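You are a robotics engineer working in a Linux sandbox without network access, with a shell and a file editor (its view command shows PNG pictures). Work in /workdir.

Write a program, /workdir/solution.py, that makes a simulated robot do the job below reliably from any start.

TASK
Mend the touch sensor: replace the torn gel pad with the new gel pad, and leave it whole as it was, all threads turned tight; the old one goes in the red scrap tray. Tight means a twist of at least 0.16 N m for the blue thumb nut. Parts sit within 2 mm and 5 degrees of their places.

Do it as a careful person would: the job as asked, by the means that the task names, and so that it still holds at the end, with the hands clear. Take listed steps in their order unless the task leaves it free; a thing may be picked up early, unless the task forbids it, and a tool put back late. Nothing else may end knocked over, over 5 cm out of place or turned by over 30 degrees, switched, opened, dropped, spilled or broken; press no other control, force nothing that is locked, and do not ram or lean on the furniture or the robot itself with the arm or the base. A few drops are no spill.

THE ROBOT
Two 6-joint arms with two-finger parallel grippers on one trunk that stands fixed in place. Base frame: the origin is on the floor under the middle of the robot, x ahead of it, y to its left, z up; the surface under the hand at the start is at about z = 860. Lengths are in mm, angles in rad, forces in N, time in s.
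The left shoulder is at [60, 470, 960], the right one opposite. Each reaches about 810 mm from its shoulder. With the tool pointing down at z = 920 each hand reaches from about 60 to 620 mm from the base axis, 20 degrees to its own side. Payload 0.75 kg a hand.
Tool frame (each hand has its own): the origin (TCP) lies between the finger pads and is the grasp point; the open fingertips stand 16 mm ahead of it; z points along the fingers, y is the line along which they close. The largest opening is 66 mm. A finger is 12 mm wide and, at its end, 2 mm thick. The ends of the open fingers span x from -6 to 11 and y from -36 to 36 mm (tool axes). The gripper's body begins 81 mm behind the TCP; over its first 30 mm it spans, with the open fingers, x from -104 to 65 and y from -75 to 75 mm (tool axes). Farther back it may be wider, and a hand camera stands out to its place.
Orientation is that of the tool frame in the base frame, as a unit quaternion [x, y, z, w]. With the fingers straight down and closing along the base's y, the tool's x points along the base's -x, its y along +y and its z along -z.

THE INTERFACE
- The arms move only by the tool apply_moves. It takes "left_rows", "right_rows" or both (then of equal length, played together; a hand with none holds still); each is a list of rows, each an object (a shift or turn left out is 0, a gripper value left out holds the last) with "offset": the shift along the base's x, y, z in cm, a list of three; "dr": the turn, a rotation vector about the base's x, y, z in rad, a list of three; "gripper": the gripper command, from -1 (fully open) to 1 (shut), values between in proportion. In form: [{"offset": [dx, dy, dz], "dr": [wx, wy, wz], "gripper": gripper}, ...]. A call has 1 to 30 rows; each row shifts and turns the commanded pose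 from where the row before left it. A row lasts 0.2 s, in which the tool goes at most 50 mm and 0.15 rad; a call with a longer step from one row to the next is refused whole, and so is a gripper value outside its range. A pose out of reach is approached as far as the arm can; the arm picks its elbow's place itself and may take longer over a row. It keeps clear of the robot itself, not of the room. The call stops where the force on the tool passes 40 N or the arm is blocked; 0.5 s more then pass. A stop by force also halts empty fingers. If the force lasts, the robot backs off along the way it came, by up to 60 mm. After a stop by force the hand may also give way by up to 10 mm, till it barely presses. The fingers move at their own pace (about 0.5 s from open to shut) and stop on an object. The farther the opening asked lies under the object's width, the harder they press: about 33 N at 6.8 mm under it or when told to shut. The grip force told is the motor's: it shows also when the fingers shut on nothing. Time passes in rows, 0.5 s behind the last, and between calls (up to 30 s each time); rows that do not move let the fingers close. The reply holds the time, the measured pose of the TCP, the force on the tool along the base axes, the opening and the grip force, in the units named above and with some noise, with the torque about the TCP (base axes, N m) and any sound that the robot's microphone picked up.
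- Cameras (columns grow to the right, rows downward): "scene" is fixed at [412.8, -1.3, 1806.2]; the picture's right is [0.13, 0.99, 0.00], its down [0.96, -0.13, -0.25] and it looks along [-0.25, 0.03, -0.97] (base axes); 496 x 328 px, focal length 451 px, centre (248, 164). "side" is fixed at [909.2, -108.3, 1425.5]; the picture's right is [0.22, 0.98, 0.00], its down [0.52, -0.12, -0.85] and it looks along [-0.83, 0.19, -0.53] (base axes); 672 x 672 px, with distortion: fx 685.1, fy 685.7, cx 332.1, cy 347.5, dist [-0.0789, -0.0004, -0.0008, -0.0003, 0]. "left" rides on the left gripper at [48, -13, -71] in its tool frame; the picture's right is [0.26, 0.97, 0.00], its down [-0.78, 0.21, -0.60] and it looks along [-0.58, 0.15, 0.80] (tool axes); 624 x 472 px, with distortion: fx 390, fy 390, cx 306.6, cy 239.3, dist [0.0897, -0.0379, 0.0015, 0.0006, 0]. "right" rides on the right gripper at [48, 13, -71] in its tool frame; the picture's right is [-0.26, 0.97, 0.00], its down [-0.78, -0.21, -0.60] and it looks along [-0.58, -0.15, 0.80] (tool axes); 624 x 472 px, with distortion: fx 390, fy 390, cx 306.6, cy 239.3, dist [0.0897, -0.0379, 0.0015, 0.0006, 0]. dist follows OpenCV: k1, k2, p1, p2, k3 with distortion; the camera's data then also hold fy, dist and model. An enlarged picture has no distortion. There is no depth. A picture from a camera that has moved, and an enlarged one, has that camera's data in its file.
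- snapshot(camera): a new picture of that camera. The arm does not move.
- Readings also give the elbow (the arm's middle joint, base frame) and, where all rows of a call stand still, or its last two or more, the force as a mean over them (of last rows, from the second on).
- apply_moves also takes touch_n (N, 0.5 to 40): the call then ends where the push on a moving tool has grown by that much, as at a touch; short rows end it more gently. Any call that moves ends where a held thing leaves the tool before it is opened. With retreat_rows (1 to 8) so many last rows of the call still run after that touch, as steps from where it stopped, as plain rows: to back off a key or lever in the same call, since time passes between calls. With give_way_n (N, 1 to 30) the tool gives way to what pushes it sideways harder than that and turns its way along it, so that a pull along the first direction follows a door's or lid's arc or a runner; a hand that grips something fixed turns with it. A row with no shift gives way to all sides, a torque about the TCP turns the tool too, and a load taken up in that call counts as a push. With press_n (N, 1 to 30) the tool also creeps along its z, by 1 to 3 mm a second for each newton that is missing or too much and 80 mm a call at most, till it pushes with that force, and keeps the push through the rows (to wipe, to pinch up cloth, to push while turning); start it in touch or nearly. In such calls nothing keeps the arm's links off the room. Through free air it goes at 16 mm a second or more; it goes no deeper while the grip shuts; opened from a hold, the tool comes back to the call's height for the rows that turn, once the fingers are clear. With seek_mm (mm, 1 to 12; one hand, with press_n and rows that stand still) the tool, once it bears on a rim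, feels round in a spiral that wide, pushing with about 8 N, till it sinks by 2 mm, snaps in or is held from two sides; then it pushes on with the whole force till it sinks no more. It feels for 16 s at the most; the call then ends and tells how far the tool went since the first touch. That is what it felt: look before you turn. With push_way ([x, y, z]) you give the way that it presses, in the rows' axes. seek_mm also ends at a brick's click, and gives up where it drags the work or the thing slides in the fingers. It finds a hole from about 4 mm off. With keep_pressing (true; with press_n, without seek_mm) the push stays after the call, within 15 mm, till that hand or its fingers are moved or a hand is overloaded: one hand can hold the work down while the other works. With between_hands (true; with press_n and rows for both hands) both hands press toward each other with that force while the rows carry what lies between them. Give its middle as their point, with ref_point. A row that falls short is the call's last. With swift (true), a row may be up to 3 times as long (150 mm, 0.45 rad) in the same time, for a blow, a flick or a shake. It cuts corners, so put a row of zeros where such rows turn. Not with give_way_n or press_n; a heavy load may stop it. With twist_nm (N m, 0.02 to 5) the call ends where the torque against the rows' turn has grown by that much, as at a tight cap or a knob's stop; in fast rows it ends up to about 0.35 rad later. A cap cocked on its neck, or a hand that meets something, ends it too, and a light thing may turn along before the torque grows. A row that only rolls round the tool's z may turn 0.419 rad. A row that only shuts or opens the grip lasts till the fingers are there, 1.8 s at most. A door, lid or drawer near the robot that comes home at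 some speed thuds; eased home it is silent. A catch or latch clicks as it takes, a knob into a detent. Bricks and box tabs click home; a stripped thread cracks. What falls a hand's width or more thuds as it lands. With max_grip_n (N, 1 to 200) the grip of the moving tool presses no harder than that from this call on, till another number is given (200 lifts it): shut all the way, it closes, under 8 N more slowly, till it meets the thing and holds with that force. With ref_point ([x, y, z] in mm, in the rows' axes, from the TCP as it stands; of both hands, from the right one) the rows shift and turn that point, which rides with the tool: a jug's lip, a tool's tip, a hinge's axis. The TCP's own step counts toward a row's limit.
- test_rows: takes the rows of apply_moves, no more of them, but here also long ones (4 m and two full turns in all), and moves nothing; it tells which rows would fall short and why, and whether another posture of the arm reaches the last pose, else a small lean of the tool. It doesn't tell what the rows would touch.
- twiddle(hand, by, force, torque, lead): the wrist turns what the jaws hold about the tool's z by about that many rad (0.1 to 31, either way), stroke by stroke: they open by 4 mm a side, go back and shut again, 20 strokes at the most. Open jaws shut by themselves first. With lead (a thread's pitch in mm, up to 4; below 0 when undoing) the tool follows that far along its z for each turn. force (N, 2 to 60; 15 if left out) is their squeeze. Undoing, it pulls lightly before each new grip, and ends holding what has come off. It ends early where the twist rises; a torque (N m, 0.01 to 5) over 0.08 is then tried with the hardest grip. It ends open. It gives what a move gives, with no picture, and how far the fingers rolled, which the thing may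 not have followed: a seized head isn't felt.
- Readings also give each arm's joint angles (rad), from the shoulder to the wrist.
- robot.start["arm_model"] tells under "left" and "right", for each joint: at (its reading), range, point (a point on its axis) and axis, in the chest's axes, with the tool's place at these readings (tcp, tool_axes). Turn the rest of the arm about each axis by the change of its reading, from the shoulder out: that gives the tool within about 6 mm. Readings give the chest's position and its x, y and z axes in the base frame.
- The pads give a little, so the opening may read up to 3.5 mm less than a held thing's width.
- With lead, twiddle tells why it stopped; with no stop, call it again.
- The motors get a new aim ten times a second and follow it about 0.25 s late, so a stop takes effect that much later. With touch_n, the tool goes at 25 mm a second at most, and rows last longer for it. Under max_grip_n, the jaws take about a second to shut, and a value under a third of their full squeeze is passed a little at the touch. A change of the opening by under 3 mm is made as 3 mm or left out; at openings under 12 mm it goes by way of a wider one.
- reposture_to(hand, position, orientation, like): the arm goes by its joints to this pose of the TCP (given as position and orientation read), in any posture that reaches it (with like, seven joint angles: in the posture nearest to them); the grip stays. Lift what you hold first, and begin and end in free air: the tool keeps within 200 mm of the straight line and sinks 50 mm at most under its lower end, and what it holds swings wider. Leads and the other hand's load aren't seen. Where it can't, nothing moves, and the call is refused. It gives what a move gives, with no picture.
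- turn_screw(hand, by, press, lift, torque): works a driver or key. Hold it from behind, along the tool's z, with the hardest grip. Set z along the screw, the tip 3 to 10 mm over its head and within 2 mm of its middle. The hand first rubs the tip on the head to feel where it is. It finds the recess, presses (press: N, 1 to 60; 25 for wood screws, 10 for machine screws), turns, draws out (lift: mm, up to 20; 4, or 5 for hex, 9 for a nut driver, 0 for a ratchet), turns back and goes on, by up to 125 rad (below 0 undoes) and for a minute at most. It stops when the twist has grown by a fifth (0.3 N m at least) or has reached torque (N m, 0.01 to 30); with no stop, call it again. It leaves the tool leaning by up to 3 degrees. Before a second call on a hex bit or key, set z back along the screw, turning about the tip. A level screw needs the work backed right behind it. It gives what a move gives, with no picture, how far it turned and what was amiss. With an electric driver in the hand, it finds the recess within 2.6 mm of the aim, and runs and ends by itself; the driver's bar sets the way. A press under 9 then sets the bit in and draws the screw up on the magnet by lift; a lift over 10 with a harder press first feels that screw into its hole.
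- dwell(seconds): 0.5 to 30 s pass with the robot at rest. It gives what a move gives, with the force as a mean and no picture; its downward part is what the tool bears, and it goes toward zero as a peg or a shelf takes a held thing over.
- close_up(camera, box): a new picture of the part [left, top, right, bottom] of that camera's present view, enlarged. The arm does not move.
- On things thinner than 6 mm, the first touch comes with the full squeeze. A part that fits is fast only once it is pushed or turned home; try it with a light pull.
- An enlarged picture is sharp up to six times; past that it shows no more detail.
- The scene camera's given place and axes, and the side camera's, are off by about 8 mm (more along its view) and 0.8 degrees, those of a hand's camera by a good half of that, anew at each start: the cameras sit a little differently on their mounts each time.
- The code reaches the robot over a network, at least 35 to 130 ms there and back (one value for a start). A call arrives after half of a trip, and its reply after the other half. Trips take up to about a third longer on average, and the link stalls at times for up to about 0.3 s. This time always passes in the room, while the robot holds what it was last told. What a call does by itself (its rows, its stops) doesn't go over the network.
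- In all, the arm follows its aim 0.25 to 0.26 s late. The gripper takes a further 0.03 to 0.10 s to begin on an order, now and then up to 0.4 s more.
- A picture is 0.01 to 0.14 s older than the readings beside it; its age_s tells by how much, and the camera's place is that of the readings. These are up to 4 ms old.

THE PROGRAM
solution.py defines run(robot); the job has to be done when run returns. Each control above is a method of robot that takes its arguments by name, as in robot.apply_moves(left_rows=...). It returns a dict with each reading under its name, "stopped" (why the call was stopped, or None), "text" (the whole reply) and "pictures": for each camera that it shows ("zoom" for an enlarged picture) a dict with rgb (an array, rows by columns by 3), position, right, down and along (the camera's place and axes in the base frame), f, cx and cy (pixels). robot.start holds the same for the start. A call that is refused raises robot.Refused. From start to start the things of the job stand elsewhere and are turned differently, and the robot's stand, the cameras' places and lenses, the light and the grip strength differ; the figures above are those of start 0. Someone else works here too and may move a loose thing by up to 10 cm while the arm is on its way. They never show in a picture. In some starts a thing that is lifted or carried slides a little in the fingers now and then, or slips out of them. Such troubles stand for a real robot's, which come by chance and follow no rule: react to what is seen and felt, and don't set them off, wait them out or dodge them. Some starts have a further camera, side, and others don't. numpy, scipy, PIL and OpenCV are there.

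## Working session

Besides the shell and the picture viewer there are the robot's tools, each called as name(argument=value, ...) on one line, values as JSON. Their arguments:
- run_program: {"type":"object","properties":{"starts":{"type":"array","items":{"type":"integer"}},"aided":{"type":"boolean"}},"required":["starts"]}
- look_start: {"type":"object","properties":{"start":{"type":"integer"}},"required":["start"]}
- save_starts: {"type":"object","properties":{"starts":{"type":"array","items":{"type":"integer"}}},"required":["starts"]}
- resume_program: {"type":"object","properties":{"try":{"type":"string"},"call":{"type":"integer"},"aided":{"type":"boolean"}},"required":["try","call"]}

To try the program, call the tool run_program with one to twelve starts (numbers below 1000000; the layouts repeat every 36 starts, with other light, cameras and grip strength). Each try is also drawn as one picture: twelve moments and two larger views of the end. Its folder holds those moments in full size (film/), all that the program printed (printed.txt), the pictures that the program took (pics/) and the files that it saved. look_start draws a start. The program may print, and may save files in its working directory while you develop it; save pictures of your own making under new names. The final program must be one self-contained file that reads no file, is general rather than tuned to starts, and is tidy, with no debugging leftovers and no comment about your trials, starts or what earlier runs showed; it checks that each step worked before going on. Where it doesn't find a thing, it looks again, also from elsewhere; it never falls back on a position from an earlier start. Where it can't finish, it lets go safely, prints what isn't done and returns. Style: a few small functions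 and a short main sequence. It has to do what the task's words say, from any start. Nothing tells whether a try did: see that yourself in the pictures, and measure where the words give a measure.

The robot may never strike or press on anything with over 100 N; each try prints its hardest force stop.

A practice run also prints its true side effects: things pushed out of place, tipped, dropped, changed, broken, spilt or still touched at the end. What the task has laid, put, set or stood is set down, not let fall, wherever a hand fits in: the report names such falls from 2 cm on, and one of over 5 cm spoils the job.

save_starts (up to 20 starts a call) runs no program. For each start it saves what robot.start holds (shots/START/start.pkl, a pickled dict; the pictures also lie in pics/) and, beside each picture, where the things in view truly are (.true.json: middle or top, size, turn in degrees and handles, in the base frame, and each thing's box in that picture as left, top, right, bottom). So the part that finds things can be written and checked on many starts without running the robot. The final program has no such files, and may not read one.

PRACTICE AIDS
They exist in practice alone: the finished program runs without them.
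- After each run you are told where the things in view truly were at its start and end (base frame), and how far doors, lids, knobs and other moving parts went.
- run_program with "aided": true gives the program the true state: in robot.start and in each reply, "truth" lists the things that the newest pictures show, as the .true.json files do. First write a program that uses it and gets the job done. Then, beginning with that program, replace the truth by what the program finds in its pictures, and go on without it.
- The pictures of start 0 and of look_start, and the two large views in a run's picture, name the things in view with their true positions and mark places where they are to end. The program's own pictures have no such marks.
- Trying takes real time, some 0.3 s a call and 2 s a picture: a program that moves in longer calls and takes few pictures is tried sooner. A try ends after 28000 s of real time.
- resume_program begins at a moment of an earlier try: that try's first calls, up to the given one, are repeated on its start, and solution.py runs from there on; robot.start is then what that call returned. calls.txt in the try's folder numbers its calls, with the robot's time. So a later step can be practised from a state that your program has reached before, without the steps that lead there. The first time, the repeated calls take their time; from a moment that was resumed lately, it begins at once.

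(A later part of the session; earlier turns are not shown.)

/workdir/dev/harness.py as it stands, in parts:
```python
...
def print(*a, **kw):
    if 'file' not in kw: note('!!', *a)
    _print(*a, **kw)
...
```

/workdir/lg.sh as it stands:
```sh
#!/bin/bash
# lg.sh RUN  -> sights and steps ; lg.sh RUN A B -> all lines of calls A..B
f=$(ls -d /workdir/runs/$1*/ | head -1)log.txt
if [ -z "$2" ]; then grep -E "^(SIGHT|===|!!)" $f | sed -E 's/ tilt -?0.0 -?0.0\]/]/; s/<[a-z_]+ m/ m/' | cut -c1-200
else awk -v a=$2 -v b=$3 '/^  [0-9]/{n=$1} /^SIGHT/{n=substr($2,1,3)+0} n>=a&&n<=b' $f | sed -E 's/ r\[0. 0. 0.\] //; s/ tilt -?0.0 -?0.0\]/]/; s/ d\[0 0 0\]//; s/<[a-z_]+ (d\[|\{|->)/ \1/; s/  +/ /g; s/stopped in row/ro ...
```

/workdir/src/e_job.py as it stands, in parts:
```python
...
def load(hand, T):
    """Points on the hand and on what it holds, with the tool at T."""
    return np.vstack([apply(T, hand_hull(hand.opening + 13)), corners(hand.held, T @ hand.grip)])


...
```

```bash
cd /workdir; cat dev/x_lag.py dev/x_even.py dev/x_loosen.py; ./lg.sh 020_start0 1 40 200; ./lg.sh 020_start4 1 40 200
```

```text
def EXTRA(bench):
    hand = bench.hands[0]; bench.hands[1].aside(); hand.travel(pose([320, 60, 1080], hand.outward([320, 60]) @ turn([0, 0, .6]) @ DOWN))
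    cmd = hand.reading('position').copy(); out = []
    def do(tag, step=(0, 0, 0), pace=8, roll=None, swing=.41):
        nonlocal cmd
        if roll is None: hand.shift(step, pace)
        else:
            for r in np.atleast_1d(roll): hand.roll(r, swing, step=np.array(step) / np.size(roll))
        cmd = cmd + step; e = hand.outward(cmd).T @ (hand.reading('position') - cmd); out.append(f"{tag}{e}".replace('  ', ' '))
    do('r.6>2.5', roll=2.5); do('r-2.5', roll=-2.5); do('r2.5', roll=2.5); do('r.6', roll=.6); do('r-2.5', roll=-2.5); do('r.6', roll=.6); out.append('\n')
    do('dn20', (0, 0, -20)); do('dn4', (0, 0, -4)); do('up2', (0, 0, 2)); do('r2.5', roll=2.5); do('r-2.5', roll=-2.5); do('r2.5', roll=2.5); out.append('\n')
    do('up20', (0, 0, 20)); do('wig.3', roll=[2.2, 2.5]); do('wig.3', roll=[2.2, 2.5]); do('dn20', (0, 0, -20)); do('wig.3', roll=[2.2, 2.5]); do('wig.8', roll=[1.7, 2.5]); do('r.6', roll=.6); out.append('\n')
    do('dn20', (0, 0, -20)); do('slow r2.5', roll=2.5, swing=.12); do('r.6', roll=.6); do('up20+r2.5', (0, 0, 20), roll=2.5); do('r-2.5', roll=-2.5); do('dn6+r2.5', (0, 0, -6), roll=2.5); out.append('\n')
    for k in range(4): do('dn3', (0, 0, -3))
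    for k in range(6): do('up3', (0, 0, 3))
    print(' '.join(out))
plan = lambda bench: []
def tr(bench, nut):
    t = bench.robot.truth or []; n = [x for x in t if x['name'] == 'blue thumb nut']; s = [x for x in t if x['name'] == 'sensor body']; z = [x for x in t if x['name'] == 'bezel']
    n = min(n, key=lambda x: norm(np.array(x['centre'][:2]) - nut.place[:2, 3])) if n else None
    return f"z{n['centre'][2]:.0f} yaw{(n['yaw'] - s[0]['yaw'] + 180) % 360 - 180:.0f} bez{z[0]['centre'][2] if z else 0:.0f}/{z[0]['tilt'] if z else ''} s{s[0]['centre'][:2]}" if n and s else '?'
def visit(bench, k, strokes, span=2 * ROLL, parts=3, limit=0.33):
    hand, nut = bench.hand, bench.nuts[k]; reach_round(bench, hand, nut)
    for _ in range(strokes):
        regrip(bench, nut, ROLL); hand.robot.snapshot(camera='left'); o = f"nut{k} turns {nut.turns:.2f} {tr(bench, nut)} tz"
        for j in range(parts):
            stroke(hand, nut, ROLL - span * (j + 1) / parts, swing=0.2, rest=2); tz = hand.reading('wrist_torque')[2]; o += f" {tz:.2f}"
            if tz > limit: break
        hand.robot.snapshot(camera='left'); print(o, f'-> {nut.turns:.2f}', tr(bench, nut))
    open_up(hand)
def EXTRA(bench):
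    visit(bench, 0, 4, parts=1); visit(bench, 1, 4, parts=1)
    for r in range(3):
        for k in (0, 1): visit(bench, k, 1, np.pi, 4)
    zoom(bench, apply(bench.sensor.place, [0, 0, 70]), 'mid', 45)
    for r in range(3):
        for k in (0, 1): visit(bench, k, 1, np.pi / 2, 6)
    zoom(bench, apply(bench.sensor.place, [0, 0, 70]), 'end', 45)
plan = lambda bench: []
def probe(bench, nut, step, n):
    hand = bench.hand; reach_round(bench, hand, nut); hand.shut_on(nut); out = []; q0 = hand.wound; y0 = yaw_of(bench.sensor.place)
    for k in range(n):
        hand.shift(np.r_[0, 0, 0, -step * hand.aim[:, 2]], rest=2); out.append(f"{hand.wound - q0:.2f}:{hand.reading('wrist_torque')[2]:.2f}")
    open_up(hand); bench.sight(hand, bench.sensor); print('PROBE', ' '.join(out), 'sensor turned', round(np.degrees(yaw_of(bench.sensor.place) - y0), 1))
def EXTRA(bench):
    probe(bench, bench.nuts[1], 0.04, 16); probe(bench, bench.nuts[0], 0.04, 16); probe(bench, bench.nuts[0], -0.08, 26)
 1 t1 r roll<travel d[0. 0. 0.] r[ 0. 0. 61.2] -> p[280.8 -61.6 208.4] z[-0.6 -0.8] q0.01 f[-2.7 -6.1 -3.6] tz0.00 w66.0 g0.0 
 2 t5 r move<travel d[ -20.9 -408.4 45.5] r[ 0. 0. -61.2] -> p[ 261.8 -469.2 256.1] z[-0.9 0.2] q-0.01 f[ 2.6 -0.1 0.7] tz0.04 w66.0 g0.0 
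 3 t8 l move<travel<EXTRA d[ -14.8 -190. -3.2] r[ -1.7 -1.6 -23.2] -> p[320.4 59.6 203.4] z[ 0.8 -1.4] q0.60 f[-4.7 6.4 -3.4] tz0.00 w66.0 g0.0 
 4 t9 l roll<do<EXTRA d[0. 0. 0.] r[ -2.3 3.7 108.5] -> p[320.9 60.5 203.1] z[ 0.9 -1. ] q2.49 f[-0.3 2.7 -0.6] tz0.00 w66.0 g0.0 
 5 t12 l roll<do<EXTRA d[0. 0. 0.] r[ 6.1 -9.7 -285.6] -> p[320.8 60.1 202.5] z[ 0.8 -0.9] q-2.49 f[-0.8 0.5 0.4] tz0.02 w66.0 g0.0 
 6 t16 l roll<do<EXTRA d[0. 0. 0.] r[ -5.9 9.9 285.6] -> p[320.8 59.1 202.2] z[ 0.6 -1. ] q2.48 f[0.4 0.2 0. ] tz-0.03 w66.0 g0.1 
 7 t17 l roll<do<EXTRA d[0. 0. 0.] r[ 2.1 -3.8 -107.8] -> p[320.6 59.1 199.8] z[ 0.6 -0.9] q0.62 f[-0.5 0.9 -1.1] tz0.01 w66.0 g0.0 
 8 t19 l roll<do<EXTRA d[0. 0. 0.] r[ 3.4 -6.3 -178.5] -> p[320. 60.1 202. ] z[ 0.4 -0.8] q-2.50 f[-4.1 6.1 -3.6] tz0.00 w66.0 g0.1 
 9 t22 l roll<do<EXTRA d[0. 0. 0.] r[ -3.4 6.2 177.6] -> p[320.6 58.6 199.9] z[ 0.4 -1. ] q0.59 f[ 0.2 -0.5 0.6] tz0.01 w66.0 g0.0 
 10 t23 l do<EXTRA d[ 0. 0. -20.] -> p[321.3 57.6 173. ] z[-0. -0.2] q0.59 f[ 4.3 -7.5 3.1] tz-0.05 w66.0 g0.0 
 11 t23 l do<EXTRA d[ 0. 0. -4.] -> p[320.7 58.4 169.7] z[-0. -0.2] q0.59 f[ 5.4 -7.1 3.8] tz0.01 w66.0 g0.0 
 12 t24 l do<EXTRA d[0. 0. 2.] -> p[320.6 58.5 169.7] z[-0. -0.2] q0.59 f[ 0.7 -0.3 -2.4] tz-0.01 w66.0 g0.2 
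 13 t26 l roll<do<EXTRA d[0. 0. 0.] r[ -2.1 3.8 109.1] -> p[321.4 59.2 170.8] z[ 0.1 -0.1] q2.49 f[ 1.5 -2.7 -0.5] tz-0.04 w66.0 g0.0 
 14 t29 l roll<do<EXTRA d[0. 0. 0.] r[ 5.6 -10.1 -285.9] -> p[321.4 58.9 174.6] z[ 0.3 -0.4] q-2.48 f[ 4.8 -5.2 2.7] tz-0.03 w66.0 g0.2 
 15 t32 l roll<do<EXTRA d[0. 0. 0.] r[ -5.6 10. 285.3] -> p[321.3 59.2 172.1] z[ 0.2 -0.2] q2.48 f[-0.8 1.4 -2.6] tz0.01 w66.0 g0.1 
 16 t33 l do<EXTRA d[ 0. 0. 20.] -> p[320.1 60.7 200.7] z[ 0.7 -1.1] q2.48 f[-4.1 7. -4. ] tz0.00 w66.0 g0.0 
 17 t34 l roll<do<EXTRA d[0. 0. 0.] r[ 0.3 -0.6 -16.3] -> p[320.2 60.7 200.8] z[ 0.7 -1. ] q2.21 f[-3.3 5. -3.8] tz-0.03 w66.0 g0.1 
 18 t35 l roll<do<EXTRA d[0. 0. 0.] r[-0.3 0.6 16.6] -> p[320.6 60.5 200.7] z[ 0.8 -1. ] q2.48 f[-3. 5.6 -4.1] tz-0.06 w66.0 g0.0 
 19 t36 l roll<do<EXTRA d[0. 0. 0.] r[ 0.3 -0.6 -16.3] -> p[320.6 60.4 200.8] z[ 0.8 -1. ] q2.22 f[-3.1 4.9 -2.1] tz0.04 w66.0 g0.2 
 20 t36 l roll<do<EXTRA d[0. 0. 0.] r[-0.3 0.6 16.2] -> p[321. 60.4 200.8] z[ 0.9 -0.9] q2.49 f[-2.6 4.7 -1.3] tz-0.04 w66.0 g0.1 
 21 t37 l do<EXTRA d[ 0. 0. -20.] -> p[322.2 58.8 172.1] z[ 0.3 -0.2] q2.49 f[ 5.2 -7.5 3.4] tz-0.01 w66.0 g0.0 
 22 t38 l roll<do<EXTRA d[0. 0. 0.] r[ 0.3 -0.6 -16.7] -> p[322.1 58.8 172. ] z[ 0.2 -0.1] q2.21 f[ 4. -6.5 1.9] tz0.00 w66.0 g0.0 
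 23 t39 l roll<do<EXTRA d[0. 0. 0.] r[-0.3 0.6 16.7] -> p[321.4 58.3 171.9] z[ 0.1 -0.3] q2.48 f[ 3.3 -6.2 1.7] tz0.02 w66.0 g0.0 
 24 t40 l roll<do<EXTRA d[0. 0. 0.] r[ 0.9 -1.6 -44.7] -> p[321.5 58.5 172. ] z[ 0.2 -0.3] q1.72 f[ 3.1 -6.2 2.2] tz0.00 w66.0 g0.1 
 25 t41 l roll<do<EXTRA d[0. 0. 0.] r[-0.9 1.6 44.6] -> p[321.5 58.3 172.1] z[ 0.3 -0.3] q2.48 f[ 5.5 -7.8 2.5] tz0.03 w66.0 g0.1 
 26 t42 l roll<do<EXTRA d[0. 0. 0.] r[ 2.2 -3.9 -107.9] -> p[320.7 58.6 172.2] z[ 0. -0.4] q0.61 f[ 1.3 -1.5 -0.6] tz0.02 w66.0 g0.1 
 27 t44 l do<EXTRA d[ 0. 0. -20.] -> p[320.9 58.3 151.3] z[-0. -0.2] q0.61 f[ 5.2 -7.1 2.1] tz-0.01 w66.0 g0.0 
 28 t47 l roll<do<EXTRA d[0. 0. 0.] r[ -2.2 3.9 108.3] -> p[321.4 58.6 152. ] z[ 0.2 -0.4] q2.49 f[ 3.5 -4.4 1.6] tz0.04 w66.0 g0.1 
 29 t49 l roll<do<EXTRA d[0. 0. 0.] r[ 2.2 -4. -108.4] -> p[320.3 59.7 151.4] z[-0. -0.2] q0.61 f[ 2. -2.8 0.1] tz0.02 w66.0 g0.0 
!! ng=swing, **options)
 ~~~~~~~~~~^^^^^^^^^^^^^^^^^^^^^^^^^^^^^^^^^^^^^^^^^^^^^^^^^^^^^^^^^^^^^^^^^^^^^^^^^^^
 File "solution.py", line 386, in shift
 return self.play(rows + [{"offset": [0, 0, 0]}] * rest, **options)
 ~~~~~~~~~^^^^^^^^^^^^^^^^^^^^^^^^^^^^^^^^^^^^^^^^^^^^^^^^^^
 File "solution.py", line 368, in play
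 self.reply = self.robot.apply_moves(**{self.side + "_rows": rows[i:i + 30]}, **options)
 ~~~~~~~~~~~~~~~~~~~~~~^^^^^^^^^^^^^^^^^^^^^^^^^^^^^^^^^^^^^^^^^^^^^^^^^^^^
 File "solution.py", line 996, in call
 r = getattr(self._r, name)(**kw); self.count += 1; self.truth = r.get('truth')
 ~~~~~~~~~~~~^^
Refused: row 1 steps farther than a row can; nothing moved

 1 t1 r roll<travel d[0. 0. 0.] r[ 0. 0. 61.5] -> p[283. -54.2 206.2] z[-0.7 -0.9] q0.01 f[-2.9 -6.9 -4.6] tz0.00 w66.1 g0.0 
 2 t5 r move<travel d[ -23. -415.9 47.7] r[ 0. 0. -61.5] -> p[ 261.6 -469.8 258.3] z[-0.6 0.2] q-0.01 f[ 2.4 -0.9 0.6] tz0.01 w66.1 g0.1 
 3 t7 l move<travel<EXTRA d[ 20.1 -127.4 -3.4] r[ -1.7 -1.6 -23.2] -> p[319.4 60.7 202.6] z[ 0.7 -1.1] q0.60 f[-3.5 6.4 -3.6] tz0.04 w66.1 g0.1 
 4 t9 l roll<do<EXTRA d[0. 0. 0.] r[ -2.3 3.7 108.7] -> p[319.9 60.4 202.4] z[ 0.8 -0.8] q2.49 f[-3.1 3.9 -3.2] tz-0.01 w66.1 g0.0 
 5 t12 l roll<do<EXTRA d[0. 0. 0.] r[ 6.2 -9.8 -285.9] -> p[319.8 60.3 202.7] z[ 0.6 -0.8] q-2.49 f[-3.6 6.1 -2.6] tz-0.04 w66.1 g0.0 
 6 t16 l roll<do<EXTRA d[0. 0. 0.] r[ -6.2 9.9 285.8] -> p[320.7 59.1 200.7] z[ 0.9 -0.9] q2.49 f[ 0.5 0. -0.1] tz0.02 w66.1 g0.0 
 7 t17 l roll<do<EXTRA d[0. 0. 0.] r[ 2.3 -3.8 -108.1] -> p[320.6 58.7 197. ] z[ 0.7 -0.8] q0.61 f[-1. 1.6 -1.4] tz0.04 w66.1 g0.1 
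 8 t19 l roll<do<EXTRA d[0. 0. 0.] r[ 4. -6.4 -178.1] -> p[320. 60.1 201.1] z[ 0.6 -0.6] q-2.50 f[-2. 3.3 -2.1] tz-0.03 w66.1 g0.1 
 9 t21 l roll<do<EXTRA d[0. 0. 0.] r[ -3.9 6.3 177.4] -> p[320.8 58.9 202.4] z[ 0.7 -1.2] q0.58 f[ 1.5 -2.6 2.4] tz-0.01 w66.1 g0.0 
 10 t23 l do<EXTRA d[ 0. 0. -20.] -> p[321.1 58.3 173.1] z[ 0.2 -0.4] q0.59 f[ 4.8 -7.6 2.9] tz0.02 w66.1 g0.0 
 11 t23 l do<EXTRA d[ 0. 0. -4.] -> p[321.4 58.2 169.3] z[ 0.2 -0.4] q0.59 f[ 5.4 -7.7 2.9] tz0.02 w66.1 g0.1 
 12 t24 l do<EXTRA d[0. 0. 2.] -> p[320.9 58.9 169.6] z[ 0.1 -0.2] q0.59 f[-0.3 0.6 -2.7] tz-0.02 w66.1 g0.1 
 13 t26 l roll<do<EXTRA d[0. 0. 0.] r[ -2.5 3.8 109.5] -> p[321.1 59.5 172.3] z[ 0.4 -0.1] q2.50 f[ 1.6 -0.9 0. ] tz-0.03 w66.1 g0.0 
 14 t29 l roll<do<EXTRA d[0. 0. 0.] r[ 6.4 -10.1 -286.3] -> p[321.1 59.3 175. ] z[ 0.4 -0.4] q-2.50 f[ 0.7 -0.5 0. ] tz0.02 w66.1 g0.1 
 15 t32 l roll<do<EXTRA d[0. 0. 0.] r[ -6.4 10.1 286. ] -> p[321.5 59.1 174.2] z[ 0.6 -0.4] q2.50 f[ 0.3 -1.3 0.4] tz-0.02 w66.1 g0.1 
 16 t34 l do<EXTRA d[ 0. 0. 20.] -> p[320.1 60.8 200.6] z[ 1. -1.1] q2.50 f[-4.1 6.3 -3.1] tz0.01 w66.1 g0.0 
 17 t34 l roll<do<EXTRA d[0. 0. 0.] r[ 0.4 -0.6 -17.2] -> p[320.2 60.6 200.7] z[ 1.1 -1. ] q2.21 f[-3.6 5.6 -3.6] tz0.04 w66.1 g0.0 
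 18 t36 l roll<do<EXTRA d[0. 0. 0.] r[-0.4 0.6 16.6] -> p[320.1 60.3 200.5] z[ 0.9 -0.9] q2.49 f[-2.5 3.5 -1.6] tz0.05 w66.1 g0.1 
 19 t36 l roll<do<EXTRA d[0. 0. 0.] r[ 0.4 -0.6 -16.6] -> p[320.8 59.2 198.2] z[ 1. -1.] q2.21 f[ 0.1 -0.4 -0.7] tz0.02 w66.1 g0.0 
 20 t37 l roll<do<EXTRA d[0. 0. 0.] r[-0.4 0.6 16.8] -> p[319.8 59.8 200.6] z[ 0.9 -0.9] q2.49 f[0.4 0.7 1.2] tz-0.01 w66.1 g0.0 
 21 t38 l do<EXTRA d[ 0. 0. -20.] -> p[321. 58.5 171.9] z[ 0.4 -0.1] q2.50 f[ 4.1 -7.8 2.4] tz-0.03 w66.1 g0.1 
 22 t39 l roll<do<EXTRA d[0. 0. 0.] r[ 0.4 -0.6 -17. ] -> p[321.2 58.4 171.4] z[ 0.5 -0.1] q2.20 f[ 3.6 -4.9 1.9] tz0.01 w66.1 g0.0 
 23 t40 l roll<do<EXTRA d[0. 0. 0.] r[-0.4 0.6 17. ] -> p[320.6 58.8 171.6] z[ 0.3 -0. ] q2.49 f[-0.6 -2.1 -2.6] tz-0.01 w66.1 g0.1 
 24 t41 l roll<do<EXTRA d[0. 0. 0.] r[ 1. -1.6 -45.3] -> p[321.1 58. 171.5] z[ 0.4 -0.2] q1.71 f[ 4.8 -7.9 2. ] tz-0.03 w66.1 g0.1 
 25 t42 l roll<do<EXTRA d[0. 0. 0.] r[-1. 1.6 45.1] -> p[320.6 58.6 171.7] z[ 0.5 -0.2] q2.48 f[ 0.3 -0.9 -1. ] tz-0.01 w66.1 g0.0 
 26 t44 l roll<do<EXTRA d[0. 0. 0.] r[ 2.5 -3.9 -107.9] -> p[321. 57.8 171.4] z[ 0.5 -0.6] q0.62 f[ 5.2 -7. 1.6] tz-0.03 w66.1 g0.1 
 27 t45 l do<EXTRA d[ 0. 0. -20.] -> p[320.4 58.8 151.7] z[ 0.4 -0.5] q0.61 f[ 4.6 -7.3 1.6] tz0.03 w66.1 g0.1 
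 28 t49 l roll<do<EXTRA d[0. 0. 0.] r[ -2.5 3.9 108. ] -> p[320.1 60.2 151.8] z[ 0.4 -0.1] q2.49 f[-0.6 0.7 -1.5] tz0.00 w66.1 g0.1 
 29 t50 l roll<do<EXTRA d[0. 0. 0.] r[ 2.5 -3.9 -108.4] -> p[319.8 59.5 153. ] z[ 0.4 -0.4] q0.60 f[ 2.4 -3.1 0.6] tz0.00 w66.1 g0.1 
!! ng=swing, **options)
 ~~~~~~~~~~^^^^^^^^^^^^^^^^^^^^^^^^^^^^^^^^^^^^^^^^^^^^^^^^^^^^^^^^^^^^^^^^^^^^^^^^^^^
 File "solution.py", line 386, in shift
 return self.play(rows + [{"offset": [0, 0, 0]}] * rest, **options)
 ~~~~~~~~~^^^^^^^^^^^^^^^^^^^^^^^^^^^^^^^^^^^^^^^^^^^^^^^^^^
 File "solution.py", line 368, in play
 self.reply = self.robot.apply_moves(**{self.side + "_rows": rows[i:i + 30]}, **options)
 ~~~~~~~~~~~~~~~~~~~~~~^^^^^^^^^^^^^^^^^^^^^^^^^^^^^^^^^^^^^^^^^^^^^^^^^^^^
 File "solution.py", line 996, in call
 r = getattr(self._r, name)(**kw); self.count += 1; self.truth = r.get('truth')
 ~~~~~~~~~~~~^^
Refused: row 1 steps farther than a row can; nothing moved
```

```bash
cd /workdir; ls runs; ./lg.sh 017_start0 313 400 230
```

```text
003_start0
004_start0
005_start0
005_start4
006_start27
006_start28
007_start6
007_start8
008_start6
009_start0
010_start0
011_start0
012_start0
013_start0
014_start0
015_start0
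016_start0
017_start0
018_start0
019_start0
020_start0
020_start4
SIGHT 313_sensor fit<attempt<run m [0.78] [322.8 60.2 -1.9 yaw 66.3] moved [-1.2 2.1 1.4] skew [-4.5 0.5 0. ]
SIGHT 313_seat bezel m 0.85 off [0.9 0.1 0.5] tilt [ 0.5 -1.1]
=== STEP 8 put the first nut on (call 313)
 314 t448 l move<rise d[ 0. 0. 40.8] -> p[324.2 58.7 133.3] z[2.7 3.4] q-0.95 f[-0.8 1. -2.7] tz0.00 w66.0 g0.1 
 315 t448 l jaws<reach_round -> p[324.4 58.5 134.2] z[2.8 3.3] q-0.95 f[-0.6 1. -2.3] tz0.00 w66.0 g0.1 
 316 t450 l move<travel d[-21.6 113.4 -1.4] r[ 0.6 0.3 -25.8] -> p[303.4 171. 140.1] z[3. 1.7] q-1.51 f[ 2.5 -4.5 2.2] tz0.04 w66.0 g0.1 
SIGHT 317_nut look_over<reach_round<take m [0.93] [281.2 156.4 -3.4 yaw -49.0] moved [-2.6 0.9 -1.2] skew [-4.1 0.3 0. ]
 318 t452 l roll<travel d[0. 0. 0.] r[-6.6 -2.7 91.8] -> p[303.4 173.8 139.8] z[4.4 2.7] q0.11 f[-0.6 0.8 -2.5] tz0.01 w66.0 g0.0 
 319 t452 l move<travel d[-22.2 -17.4 -14.8] r[-0.4 1. -1.4] -> p[280.8 155.1 133.1] z[4.3 1.6] q0.16 f[-0.3 0.7 1.2] tz0.01 w66.0 g0.1 
 320 t454 l move<travel d[ 0.4 1.3 -109.5] r[ 0.6 0.8 -0.4] -> p[278.7 157. 23.3] z[3.7 1.8] q0.18 f[ 0. -1. 2.1] tz0.00 w66.0 g0.1 
SIGHT 321_nut reach_round<take<fetch m [0.99] [283.0 155.4 -1.6 yaw -48.9] moved [ 1.8 -1. 1.8] skew [-4.1 0.2 0. ]
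 322 t455 l jaws<reach_round -> p[278.2 157.7 21. ] z[3.5 2.2] q0.18 f[ 0.9 -0.7 2.3] tz0.02 w35.0 g0.1 
 323 t456 l glide<reach_round d[ 3.4 -1.6 -8.8] -> p[281. 156.8 12.8] z[3.3 2.3] q0.18 f[-0.2 0.1 0.5] tz0.06 w35.0 g0.0 
 324 t457 l glide<reach_round d[ 1.4 -1. -4.7] -> p[282.1 155.5 7.8] z[3.3 2.3] q0.17 f[-2.1 1.3 1.8] tz0.03 w35.0 g0.1 
 325 t458 l glide<reach_round d[ 0.6 -0.1 -4. ] -> p[283.7 154.1 5. ] z[3.5 2.1] q0.17 f[0.2 0.4 2.1] tz0.05 w35.0 g0.1 
 326 t458 l glide<reach_round d[-0.5 0.9 -1.6] -> p[284.6 154.2 4.5] z[3.6 2. ] q0.17 f[ 0.3 -1.3 2.4] tz0.06 w35.0 g0.1 
 327 t459 l glide<reach_round d[-1.1 0.8 -1.1] -> p[283.9 155. 2.6] z[3.5 2.1] q0.17 f[ 1. -0.7 2.1] tz0.02 w35.0 g0.2 
 328 t460 l reach_round<take d[0. 0. 2.] -> p[283.9 155.1 2.5] z[3.5 2.1] q0.17 f[ 0.2 -1.5 1.4] tz0.03 w35.0 g0.1 
 329 t461 l jaws<shut_on<lift{'max_grip_n': 200} -> p[283.9 155.3 2.4] z[3.5 2.1] q0.17 f[ 0.1 -1.2 0.9] tz-0.02 w21.2 g32.5 
 330 t463 l lift<take d[ 0. 0. 35.] -> p[282.2 159.1 27. ] z[2.8 3.4] q0.17 f[ 0.5 -0.4 -3.1] tz-0.03 w21.2 g33.1 
 331 t465 l move<rise d[ 0. 0. 104.] -> p[284.1 155.5 132.2] z[2.9 3.2] q0.14 f[-0.3 0. -2.7] tz0.02 w21.2 g33.1 
 332 t467 l move<travel d[ 29.9 -53.2 0.9] r[-2.5 -1.8 25.3] -> p[314. 104.8 140.8] z[4.5 1.8] q0.58 f[-2.9 5. -2.4] tz-0.04 w21.2 g32.8 
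SIGHT 333_sensor look_over<offer<start_nut m [1.0, 0.78] [322.0 60.5 -2.0 yaw 66.5] moved [-0.8 0.3 -0.2] skew [-4.3 -0.3 0. ] grip [ 1.2 0.2 19.7] tilt [-0.4 -0.7]
 334 t468 l move<travel d[ -8.2 -84.2 -15.8] r[-0.4 0.7 0.6] -> p[303.9 21.5 121.1] z[3.9 1.7] q0.69 f[-4. 7.3 -2.1] tz-0.02 w21.2 g33.2 
 335 t469 l move<travel d[ 1.9 -0.9 -10.4] r[-0.2 0.1 0.1] -> p[305.2 18.5 115.3] z[4. 1.4] q0.69 f[ 1.5 -1.9 2.2] tz-0.01 w21.2 g32.6 
SIGHT 336_sensor offer<start_nut<attempt m [1.0, 0.77] [325.2 61.3 -0.1 yaw 66.5] moved [3.2 0.8 1.9] skew [-3.6 0.8 0. ] grip [ 1.3 0.2 19.5] tilt [-0.6 -0.9]
 337 t470 l offer<start_nut d[0. 0. 0.] r[-1.5 0.3 -0.1] -> p[306.6 17. 105.9] z[3.4 0.6] q0.69 f[ 3.2 -6.8 1.4] tz0.02 w21.2 g33.8 
 338 t471 l glide<offer d[ 1.7 3.1 -4. ] -> p[307.9 19.9 97.4] z[3.1 1. ] q0.68 f[ 4.6 -8.6 1.6] tz0.01 w21.2 g33.2 
SIGHT 339_sensor offer<start_nut<attempt m [1.0, 0.76] [324.9 61.2 0.0 yaw 66.2] moved [-0.2 -0. 0.1] skew [-3.6 0.9 0.1] grip [ 1.3 0.3 19.5] tilt [-0.6 -1. ]
 340 t472 l offer<start_nut d[0. 0. 0.] r[-1.3 -0.6 -0.4] -> p[308.4 19.4 97.1] z[ 3.7 -0.3] q0.68 f[ 4.3 -9. 0.7] tz0.01 w21.2 g32.9 
 341 t473 l glide<offer d[ 0.2 1.5 -5. ] -> p[308.8 20.6 92.2] z[ 3.7 -0.3] q0.68 f[ 3.4 -8.5 0.9] tz-0.01 w21.2 g32.8 
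 342 t473 l glide<offer d[-0.1 0.6 -4. ] -> p[309.1 21.6 89.9] z[ 3.7 -0.3] q0.68 f[ 3.3 -8.8 -0.4] tz0.00 w21.2 g33.1 
 343 t474 l glide<offer d[-0.3 -0.1 -2.9] -> p[308.7 22. 88. ] z[ 3.7 -0.3] q0.68 f[ 2.4 -6. 0.4] tz0.03 w21.2 g33.3 
 344 t476 l touch_down<start_nut d[ 0. 0. -22.5]{'touch_n': 5} -> p[309.1 20.8 80.7] z[ 4. -1.] q0.68 f[ 1.3 -4.6 5. ] tz0.05 w21.2 g33.0 row 6 the force on the tool changed by as much as was asked; the commanded pose now lies on 
 345 t480 l roll<stroke d[ 0. 0. -5.] r[ 11.6 -9.6 -203.5] -> p[308.2 21.8 79.3] z[ 1.3 -1.8] q-2.90 f[-1.9 3.9 -1.8] tz0.01 w21.0 g33.1 
 346 t481 l jaws<shut_on<comes_off{'max_grip_n': 2} -> p[308.2 21.8 79.3] z[ 1.4 -1.7] q-2.90 f[-2.2 4.5 -0.9] tz0.01 w21.8 g4.3 
 347 t484 l comes_off<start_nut d[ 0. 0. 25.] -> p[308.2 22.9 95.8] z[ 0.9 -0.8] q-2.90 f[-0.7 2.4 -1.1] tz-0.03 w0.0 g6.2 row 9 the held thing left the tool; the commanded pose is now the measured one
 348 t485 l jaws<comes_off<start_nut{'max_grip_n': 200} -> p[308.6 23.1 95.8] z[ 0.9 -0.8] q-2.90 f[ 2. -2.9 1.5] tz0.01 w35.0 g0.2 
=== STEP 9 put the second nut on (call 348)
 349 t486 l move<rise d[ 0. 0. 35.2] -> p[309.1 21.8 133.9] z[ 1. -1.1] q-2.90 f[-3.3 7.4 -3.8] tz0.00 w35.0 g0.1 
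 350 t488 l jaws<reach_round -> p[309. 21.7 133.8] z[ 1. -1.1] q-2.90 f[-0.2 -0.2 0.5] tz-0.02 w66.0 g0.0 
 351 t489 l roll<travel d[0. 0. 0.] r[-1.2 1. 77.2] -> p[309.7 23.8 133.3] z[1.9 0.5] q-1.55 f[-0.7 2.8 -1.1] tz0.01 w66.0 g0.0 
 352 t491 l move<travel d[ 39.7 186.4 -0.1] r[ 0.7 -1.6 19.3] -> p[347.3 206.5 129.7] z[2.4 2.5] q-1.50 f[ 3.7 -4.4 1.3] tz0.02 w66.0 g0.1 
SIGHT 353_nut look_over<reach_round<take m [0.91] [330.2 194.1 -2.4 yaw -46.5] moved [-2.7 2.8 -0.6] skew [-3.6 0.9 0. ]
 354 t493 l roll<travel d[0. 0. 0.] r[-3.8 -0.8 85.2] -> p[345.5 209.6 132.9] z[1.2 2.5] q-0.04 f[-3. 1.8 -0.6] tz-0.04 w66.0 g0.1 
 355 t494 l move<travel d[-15.3 -15.5 -7.9] r[-0.6 -2. -0.4] -> p[332.3 192.3 123. ] z[2.9 2. ] q0.04 f[ 4.1 -3.6 1. ] tz-0.03 w66.0 g0.0 
 356 t495 l move<travel d[ -2.1 1.8 -98.4] r[-0.1 -0.3 -0.6] -> p[329.6 196.3 34. ] z[3.8 1.4] q0.05 f[ 0.8 -0.9 2.5] tz0.02 w66.0 g0.1 
SIGHT 357_nut reach_round<take<fetch m [0.96] [331.9 192.0 -1.7 yaw -46.7] moved [ 1.6 -2.1 0.7] skew [-3.6 0.8 0. ]
 358 t496 l jaws<reach_round -> p[329.5 196.3 32.2] z[3.9 1.6] q0.06 f[-0.8 1. 1.2] tz-0.01 w35.0 g0.1 
 359 t497 l glide<reach_round d[ 1.7 -3. -14.5] -> p[331.8 193. 18.4] z[3.9 1.6] q0.06 f[ 0.8 -0.4 1.1] tz0.00 w35.0 g0.1 
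 360 t498 l glide<reach_round d[ 0. -0.7 -7.6] -> p[331.7 192.8 10.2] z[4. 1.4] q0.06 f[ 1.4 -0.5 2.2] tz0.01 w35.0 g0.1 
 361 t499 l glide<reach_round d[ 0.1 -0.5 -4. ] -> p[332.1 192. 6.3] z[3.9 1.6] q0.07 f[ 0.8 -0.5 1.7] tz0.01 w35.0 g0.0 
 362 t500 l glide<reach_round d[-0.2 0. -3. ] -> p[331.2 192.2 3.4] z[3.9 1.6] q0.07 f[ 0.9 -0.6 2.1] tz0.04 w35.0 g0.0 
 363 t500 l reach_round<take d[0. 0. 2.] -> p[331.1 192.7 2.7] z[3.8 1.6] q0.07 f[0.5 1. 1. ] tz-0.01 w35.0 g0.1 
 364 t501 l jaws<shut_on<lift{'max_grip_n': 200} -> p[331. 192.7 2.6] z[3.8 1.6] q0.07 f[ 1.3 -1.1 0.9] tz0.01 w19.8 g33.3 
 365 t504 l lift<take d[ 0. 0. 35.] -> p[329.5 193.8 27.5] z[3. 2.7] q0.06 f[ 0.1 -0.8 -2.9] tz-0.01 w19.8 g32.9 
 366 t505 l move<rise d[ 0. 0. 103.5] -> p[331.3 191.9 130.2] z[3. 2.7] q0.04 f[-0.1 -0.2 -2.3] tz-0.04 w19.8 g33.2 
 367 t507 l move<travel d[-15.1 -88.6 4.8] r[-2.6 -1.2 22.4] -> p[316.6 102.5 143.4] z[4.7 1. ] q0.58 f[-2.6 5. -1.9] tz-0.01 w19.8 g33.3 
SIGHT 368_sensor look_over<offer<start_nut m [0.99, 0.79] [321.1 61.9 -1.1 yaw 66.3] moved [-3.8 0.6 -1.1] skew [-4.1 0.2 0. ] grip [-0.8 0.1 20.1] tilt [-1.5 0.5]
 369 t508 l move<travel d[ 20.5 -1. -31.4] r[ 1.1 -0.3 0.4] -> p[336.1 100.1 115.2] z[5.2 1.7] q0.57 f[ 0.1 -1. 1.9] tz0.02 w19.8 g33.4 
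SIGHT 370_sensor offer<start_nut<attempt m [0.99, 0.66] [320.2 63.5 -0.0 yaw 65.8] moved [-0.9 1.6 1.1] skew [-4. 0.7 0. ] grip [-0.8 0.1 20.1] tilt [-1.7 0.6]
 371 t509 l offer<start_nut d[0. 0. 0.] r[ 0.1 -0.3 -0.6] -> p[336.3 99.9 114.8] z[5.2 1.7] q0.56 f[ 0.6 -0.6 1.5] tz0.05 w19.8 g32.9 
 372 t510 l glide<offer d[ 0.1 2.2 -7.4] -> p[335.7 102.3 104.4] z[5.2 2. ] q0.56 f[ 1.4 -1.6 1.5] tz0.02 w19.8 g32.3 
 373 t511 l glide<offer d[ 0.5 0.5 -4. ] -> p[335.9 102.7 100.8] z[5.4 2.1] q0.56 f[ 0.7 -2.8 1.1] tz0.00 w19.8 g33.0 
 374 t512 l glide<offer d[ 0.4 0.2 -0.7] -> p[336.8 103.1 100.5] z[5.3 1.9] q0.56 f[ 1.6 -1.6 0.6] tz0.03 w19.8 g32.7 
SIGHT 375_sensor offer<start_nut<attempt m [0.99, 0.67] [319.9 63.8 0.6 yaw 65.6] moved [-0.3 0.3 0.7] skew [-3.9 0.8 0. ] grip [-0.8 0.1 20.1] tilt [-1.6 0.7]
 376 t513 l offer<start_nut d[0. 0. 0.] r[-0.2 -0.1 -0.2] -> p[336.8 103.2 100.4] z[5.4 2.1] q0.56 f[ 0. -1. 1.3] tz0.01 w19.8 g33.1 
 377 t514 l glide<offer d[-0.3 0. -6.1] -> p[337. 103. 96.6] z[5.5 1.7] q0.56 f[ 0.3 -1.1 2.6] tz0.04 w19.8 g32.9 
 378 t514 l glide<offer d[-0.5 0.2 -4.2] -> p[337.1 103.4 93. ] z[5.5 1.7] q0.56 f[ 0.7 -1.2 1.7] tz-0.01 w19.8 g33.1 
 379 t515 l glide<offer d[-0.5 -0.1 -4. ] -> p[336.8 103.8 89.4] z[5.6 1.6] q0.56 f[ 0. -0.8 2.2] tz0.03 w19.8 g33.4 
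 380 t516 l glide<offer d[-0.3 -0.4 -1.2] -> p[336.7 103.7 87.9] z[5.6 1.6] q0.56 f[ 1.3 -0.5 1.7] tz0.00 w19.8 g33.0 
 381 t517 l glide<offer d[-0.3 -0.3 0. ] -> p[336.7 104.3 87. ] z[5.5 1.7] q0.56 f[ 0.9 -1.3 2.2] tz0.00 w19.8 g33.2 
 382 t517 l glide<offer d[-0.3 -0.8 0. ] -> p[336.7 104.4 86.8] z[5.5 1.7] q0.56 f[ 0.4 -0.3 1.8] tz0.03 w19.8 g32.9 
 383 t518 l glide<offer d[-0.3 -0.8 0. ] -> p[336.2 104.1 86.7] z[5.5 1.7] q0.56 f[0.3 0.6 0.8] tz0.00 w19.8 g33.0 
 384 t519 l glide<offer d[ 0.1 -0.6 0. ] -> p[336. 103.9 86. ] z[5.4 1.9] q0.56 f[-2.6 3.7 0.1] tz0.01 w19.8 g32.7 
 385 t520 l touch_down<start_nut d[ 0. 0. -19.3]{'touch_n': 5} -> p[337.4 102.3 82.1] z[5.6 1.6] q0.56 f[-0.1 0.5 -5.6] tz-0.01 w19.8 g32.9 row 4 the force on the tool changed by as much as was asked; the commanded pose now lies o
 386 t524 l roll<stroke d[ 0. 0. -5.] r[ 24.1 0.8 -195.9] -> p[338.9 101.2 81.2] z[ 7.7 -0.4] q-2.86 f[ 4.2 -4.9 6.9] tz0.05 w19.8 g33.3 
 387 t526 l jaws<shut_on<comes_off{'max_grip_n': 2} -> p[338.8 101.4 81.1] z[ 7.5 -0.5] q-2.87 f[ 2.5 -3.3 4.1] tz0.01 w20.5 g4.9 
 388 t529 l comes_off<start_nut d[ 0. 0. 25.] -> p[336. 103.1 93.9] z[6.6 0.8] q-2.88 f[ 0.6 0.7 -1.9] tz0.00 w10.8 g0.0 row 9 the held thing left the tool; the commanded pose is now the measured one
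 389 t530 l jaws<comes_off<start_nut{'max_grip_n': 200} -> p[336.2 102.7 93.6] z[6.6 0.6] q-2.88 f[ 1.6 -2.6 1.6] tz0.03 w34.8 g0.0 
=== STEP 10 run the first nut down (call 389)
 390 t531 l move<rise d[ 0. 0. 37.4] -> p[335.9 103.5 120.3] z[5.9 1.8] q-2.89 f[ 0. 0.3 -2.3] tz-0.03 w34.8 g0.1 
 391 t532 l jaws<reach_round -> p[335.2 103.5 122.3] z[5.8 1.7] q-2.90 f[-0.2 0.4 -3.4] tz-0.02 w65.8 g0.0 
 392 t534 l roll<travel d[0. 0. 0.] r[-22.9 -2.8 199.3] -> p[334.7 103.7 132.4] z[5.1 2.5] q0.59 f[-3.6 2.7 -1.7] tz-0.01 w65.8 g0.1 
 393 t535 l move<travel d[-37.5 -29.6 3.2] r[-1. 1.4 -2.7] -> p[297.3 74. 135.5] z[3.7 1.3] q0.64 f[-2.6 5. -2.7] tz-0.05 w65.8 g0.0 
SIGHT 394_sensor look_over<reach_round<run_down m [0.82] [324.9 60.3 -1.2 yaw 67.1] moved [ 4.9 -3.4 -1.9] skew [-3.1 -0.8 -0. ]
 395 t537 l move<travel d[ 10.8 -53.3 -10.5] r[0.8 1.3 1.1] -> p[309.9 20.4 122.2] z[2.7 2. ] q0.68 f[-4.6 8. -2.6] tz0.00 w65.8 g0.1 
 396 t538 l move<travel d[ -1.8 0.3 -17. ] r[0.2 0.4 0.2] -> p[309.2 20.2 110.7] z[2.4 2.2] q0.69 f[ 1.7 -1.8 2.5] tz0.00 w65.8 g0.1 
SIGHT 397_sensor reach_round<run_down<attempt m [0.75] [326.9 62.0 -1.7 yaw 67.2] moved [ 2. 1.6 -0.4] skew [-2.4 0. 0. ]
 398 t539 l jaws<reach_round -> p[308. 19.3 109.7] z[2. 1.9] q0.69 f[0.5 0.2 1.6] tz-0.02 w34.8 g0.1 
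 399 t540 l glide<reach_round d[ 1.5 2.1 -13.5] -> p[307.4 20.5 93.2] z[1.9 2.3] q0.69 f[ 1.1 -2.5 1.4] tz0.02 w34.8 g0.1 
 400 t541 l glide<reach_round d[ 2. 1.3 -5.2] -> p[309.4 21.3 89.5] z[1.8 2.2] q0.69 f[ 1.1 -2.9 1.7] tz0.03 w34.8 g0.1 
```

```bash
cd /workdir; cat runs/019_start0/printed.txt | cut -c1-200; cat runs/018_start0/printed.txt | cut -c1-400; python3 -c "
import pickle,numpy as np
s=pickle.load(open('shots/0/start.pkl','rb'));m=s['arm_model']['left'];print(m['point'][6],m['axis'][6],m['tcp'],m['tool_axes'],m['range'])"; cat runs/017_start0/printed.txt | cut -c1-400
```

```text
The sensor is mended.
nut0 turns 5.43 z946 yaw143 bez930/0 s[319.0, 62.0] tz 0.07 -> 4.63 z945 yaw-157 bez930/0 s[318.0, 64.0]
nut0 turns 4.63 z945 yaw-156 bez930/0 s[318.0, 64.0] tz 0.02 -> 3.83 z944 yaw-78 bez930/0 s[317.0, 65.0]
nut0 turns 3.83 z944 yaw-78 bez930/0 s[317.0, 65.0] tz 0.04 -> 3.03 z943 yaw-17 bez930/0 s[316.0, 67.0]
nut0 turns 3.03 z943 yaw-16 bez930/0 s[315.0, 67.0] tz 0.04 -> 2.24 z942 yaw70 bez930/0 s[315.0, 68.0]
nut1 turns 5.45 z946 yaw141 bez930/0 s[315.0, 68.0] tz 0.03 -> 4.66 z945 yaw-145 bez930/0 s[316.0, 71.0]
nut1 turns 4.66 z945 yaw-144 bez930/0 s[316.0, 71.0] tz 0.02 -> 3.86 z944 yaw-68 bez930/0 s[317.0, 73.0]
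nut1 turns 3.86 z944 yaw-69 bez930/0 s[316.0, 74.0] tz 0.04 -> 3.07 z943 yaw-7 bez930/0 s[315.0, 77.0]
nut1 turns 3.07 z943 yaw-7 bez930/0 s[315.0, 77.0] tz -0.02 -> 2.27 z942 yaw78 bez930/0 s[316.0, 79.0]
nut0 turns 2.24 z942 yaw71 bez930/0 s[316.0, 79.0] tz 0.02 0.02 0.07 0.07 -> 1.74 z942 yaw-106 bez930/0 s[314.0, 80.0]
nut1 turns 2.27 z943 yaw78 bez930/0 s[313.0, 81.0] tz 0.02 0.02 0.00 0.07 -> 1.78 z942 yaw-103 bez930/0 s[312.0, 83.0]
nut0 turns 1.74 z942 yaw-104 bez930/0 s[312.0, 83.0] tz 0.00 0.00 0.02 0.03 -> 1.24 z941 yaw88 bez930/0 s[309.0, 84.0]
nut1 turns 1.78 z942 yaw-103 bez930/0 s[309.0, 84.0] tz -0.02 0.02 0.02 0.02 -> 1.28 z942 yaw74 bez930/0 s[307.0, 86.0]
nut0 turns 1.24 z942 yaw88 bez930/0 s[307.0, 86.0] tz 0.03 0.02 0.02 0.03 -> 0.74 z941 yaw-90 bez930/0 s[305.0, 88.0]
nut1 turns 1.28 z941 yaw74 bez930/0 s[304.0, 88.0] tz 0.06 0.03 0.05 0.03 -> 0.78 z941 yaw-111 bez930/0 s[301.0, 92.0]
nut0 turns 0.74 z941 yaw-93 bez930/0 s[300.0, 92.0] tz 0.03 -0.01 0.02 0.03 0.05 0.03 -> 0.49 z941 yaw178 bez930/0 s[298.0, 94.0]
nut1 turns 0.78 z941 yaw-112 bez930/0 s[298.0, 95.0] tz -0.01 -0.01 0.01 0.02 0.05 0.02 -> 0.53 z941 yaw155 bez930/0 s[296.0, 96.0]
nut0 turns 0.49 z941 yaw177 bez930/0 s[295.0, 96.0] tz 0.05 0.02 -0.01 0.00 -0.01 0.01 -> 0.24 z941 yaw88 bez930/0 s[293.0, 98.0]
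nut1 turns 0.53 z941 yaw154 bez930/0 s[293.0, 98.0] tz -0.01 0.00 0.00 0.03 0.03 0.05 -> 0.29 z940 yaw59 bez930/0 s[290.0, 100.0]
nut0 turns 0.24 z940 yaw90 bez930/0 s[295.0, 109.0] tz 0.04 0.01 0.01 0.00 0.03 0.04 -> -0.00 z941 yaw3 bez930/0 s[291.0, 112.0]
nut1 turns 0.29 z940 yaw58 bez930/0 s[291.0, 112.0] tz -0.01 -0.01 0.04 0.08 0.07 0.08 -> 0.04 z941 yaw-35 bez930/1 s[289.0, 114.0]
Trouble: the left hand stopped in row 6 (left hand): the held thing left the tool; the commanded pose is now the measured one
Trouble: the nut is not tight yet
Trouble: the nut is not tight yet
The sensor is mended.
PROBE 0.02:-0.18 0.06:-0.20 0.09:-0.23 0.13:-0.20 0.17:-0.24 0.20:-0.28 0.24:-0.33 0.28:-0.37 0.31:-0.36 0.36:-0.40 0.40:-0.39 0.45:-0.33 0.49:-0.34 0.53:-0.34 0.60:-0.06 0.63:-0.14 sensor turned 0.1
PROBE 0.02:0.01 0.07:-0.03 0.11:-0.06 0.15:-0.02 0.19:-0.06 0.23:-0.03 0.28:0.01 0.31:-0.01 0.35:-0.08 0.39:-0.04 0.43:-0.07 0.47:-0.14 0.50:-0.19 0.53:-0.15 0.58:-0.22 0.62:-0.23 sensor turned 0.1
PROBE -0.08:0.06 -0.15:0.05 -0.23:0.07 -0.31:0.11 -0.39:0.12 -0.47:0.11 -0.54:0.23 -0.62:0.26 -0.70:0.21 -0.78:0.22 -0.85:0.22 -0.93:0.26 -1.01:0.24 -1.09:0.23 -1.17:0.26 -1.26:0.25 -1.33:0.29 -1.41:0.27 -1.49:0.25 -1.57:0.27 -1.65:0.27 -1.73:0.28 -1.81:0.29 -1.89:0.28 -1.97:0.31 -2.05:0.29 sensor turned 0.1
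[336.1, 249.2, 218.3] [0.0123, -0.008, 0.9999] [335.0, 250.0, 123.3] [[-0.9999, 0.0015, 0.0115], [0.0015, 1.0, 0.008], [-0.0115, 0.008, -0.9999]] [[-3.05433, 3.05433], [-1.81514, 1.22173], [0.0, 0.0], [0.03491, 3.10669], [-3.05433, 3.05433], [-1.8326, 2.19911], [-3.05433, 3.05433]]
Trouble: the left hand stopped in row 1 (left hand): it sank and bears again, or is held from two sides; the commanded pose is now the measured one
Trouble: the left hand stopped in row 8 (left hand): the torque grew by the amount asked; the commanded pose is now the measured one
Trouble: the left hand stopped in row 3 (left hand): the torque grew by the amount asked; the commanded pose is now the measured one
Trouble: the left hand stopped in row 2 (left hand): the torque grew by the amount asked; the commanded pose is now the measured one
Trouble: the left hand stopped in row 2 (left hand): the torque grew by the amount asked; the commanded pose is now the measured one
Trouble: the left hand stopped in row 3 (left hand): the torque grew by the amount asked; the commanded pose is now the measured one
Not done: tighten the second nut
```

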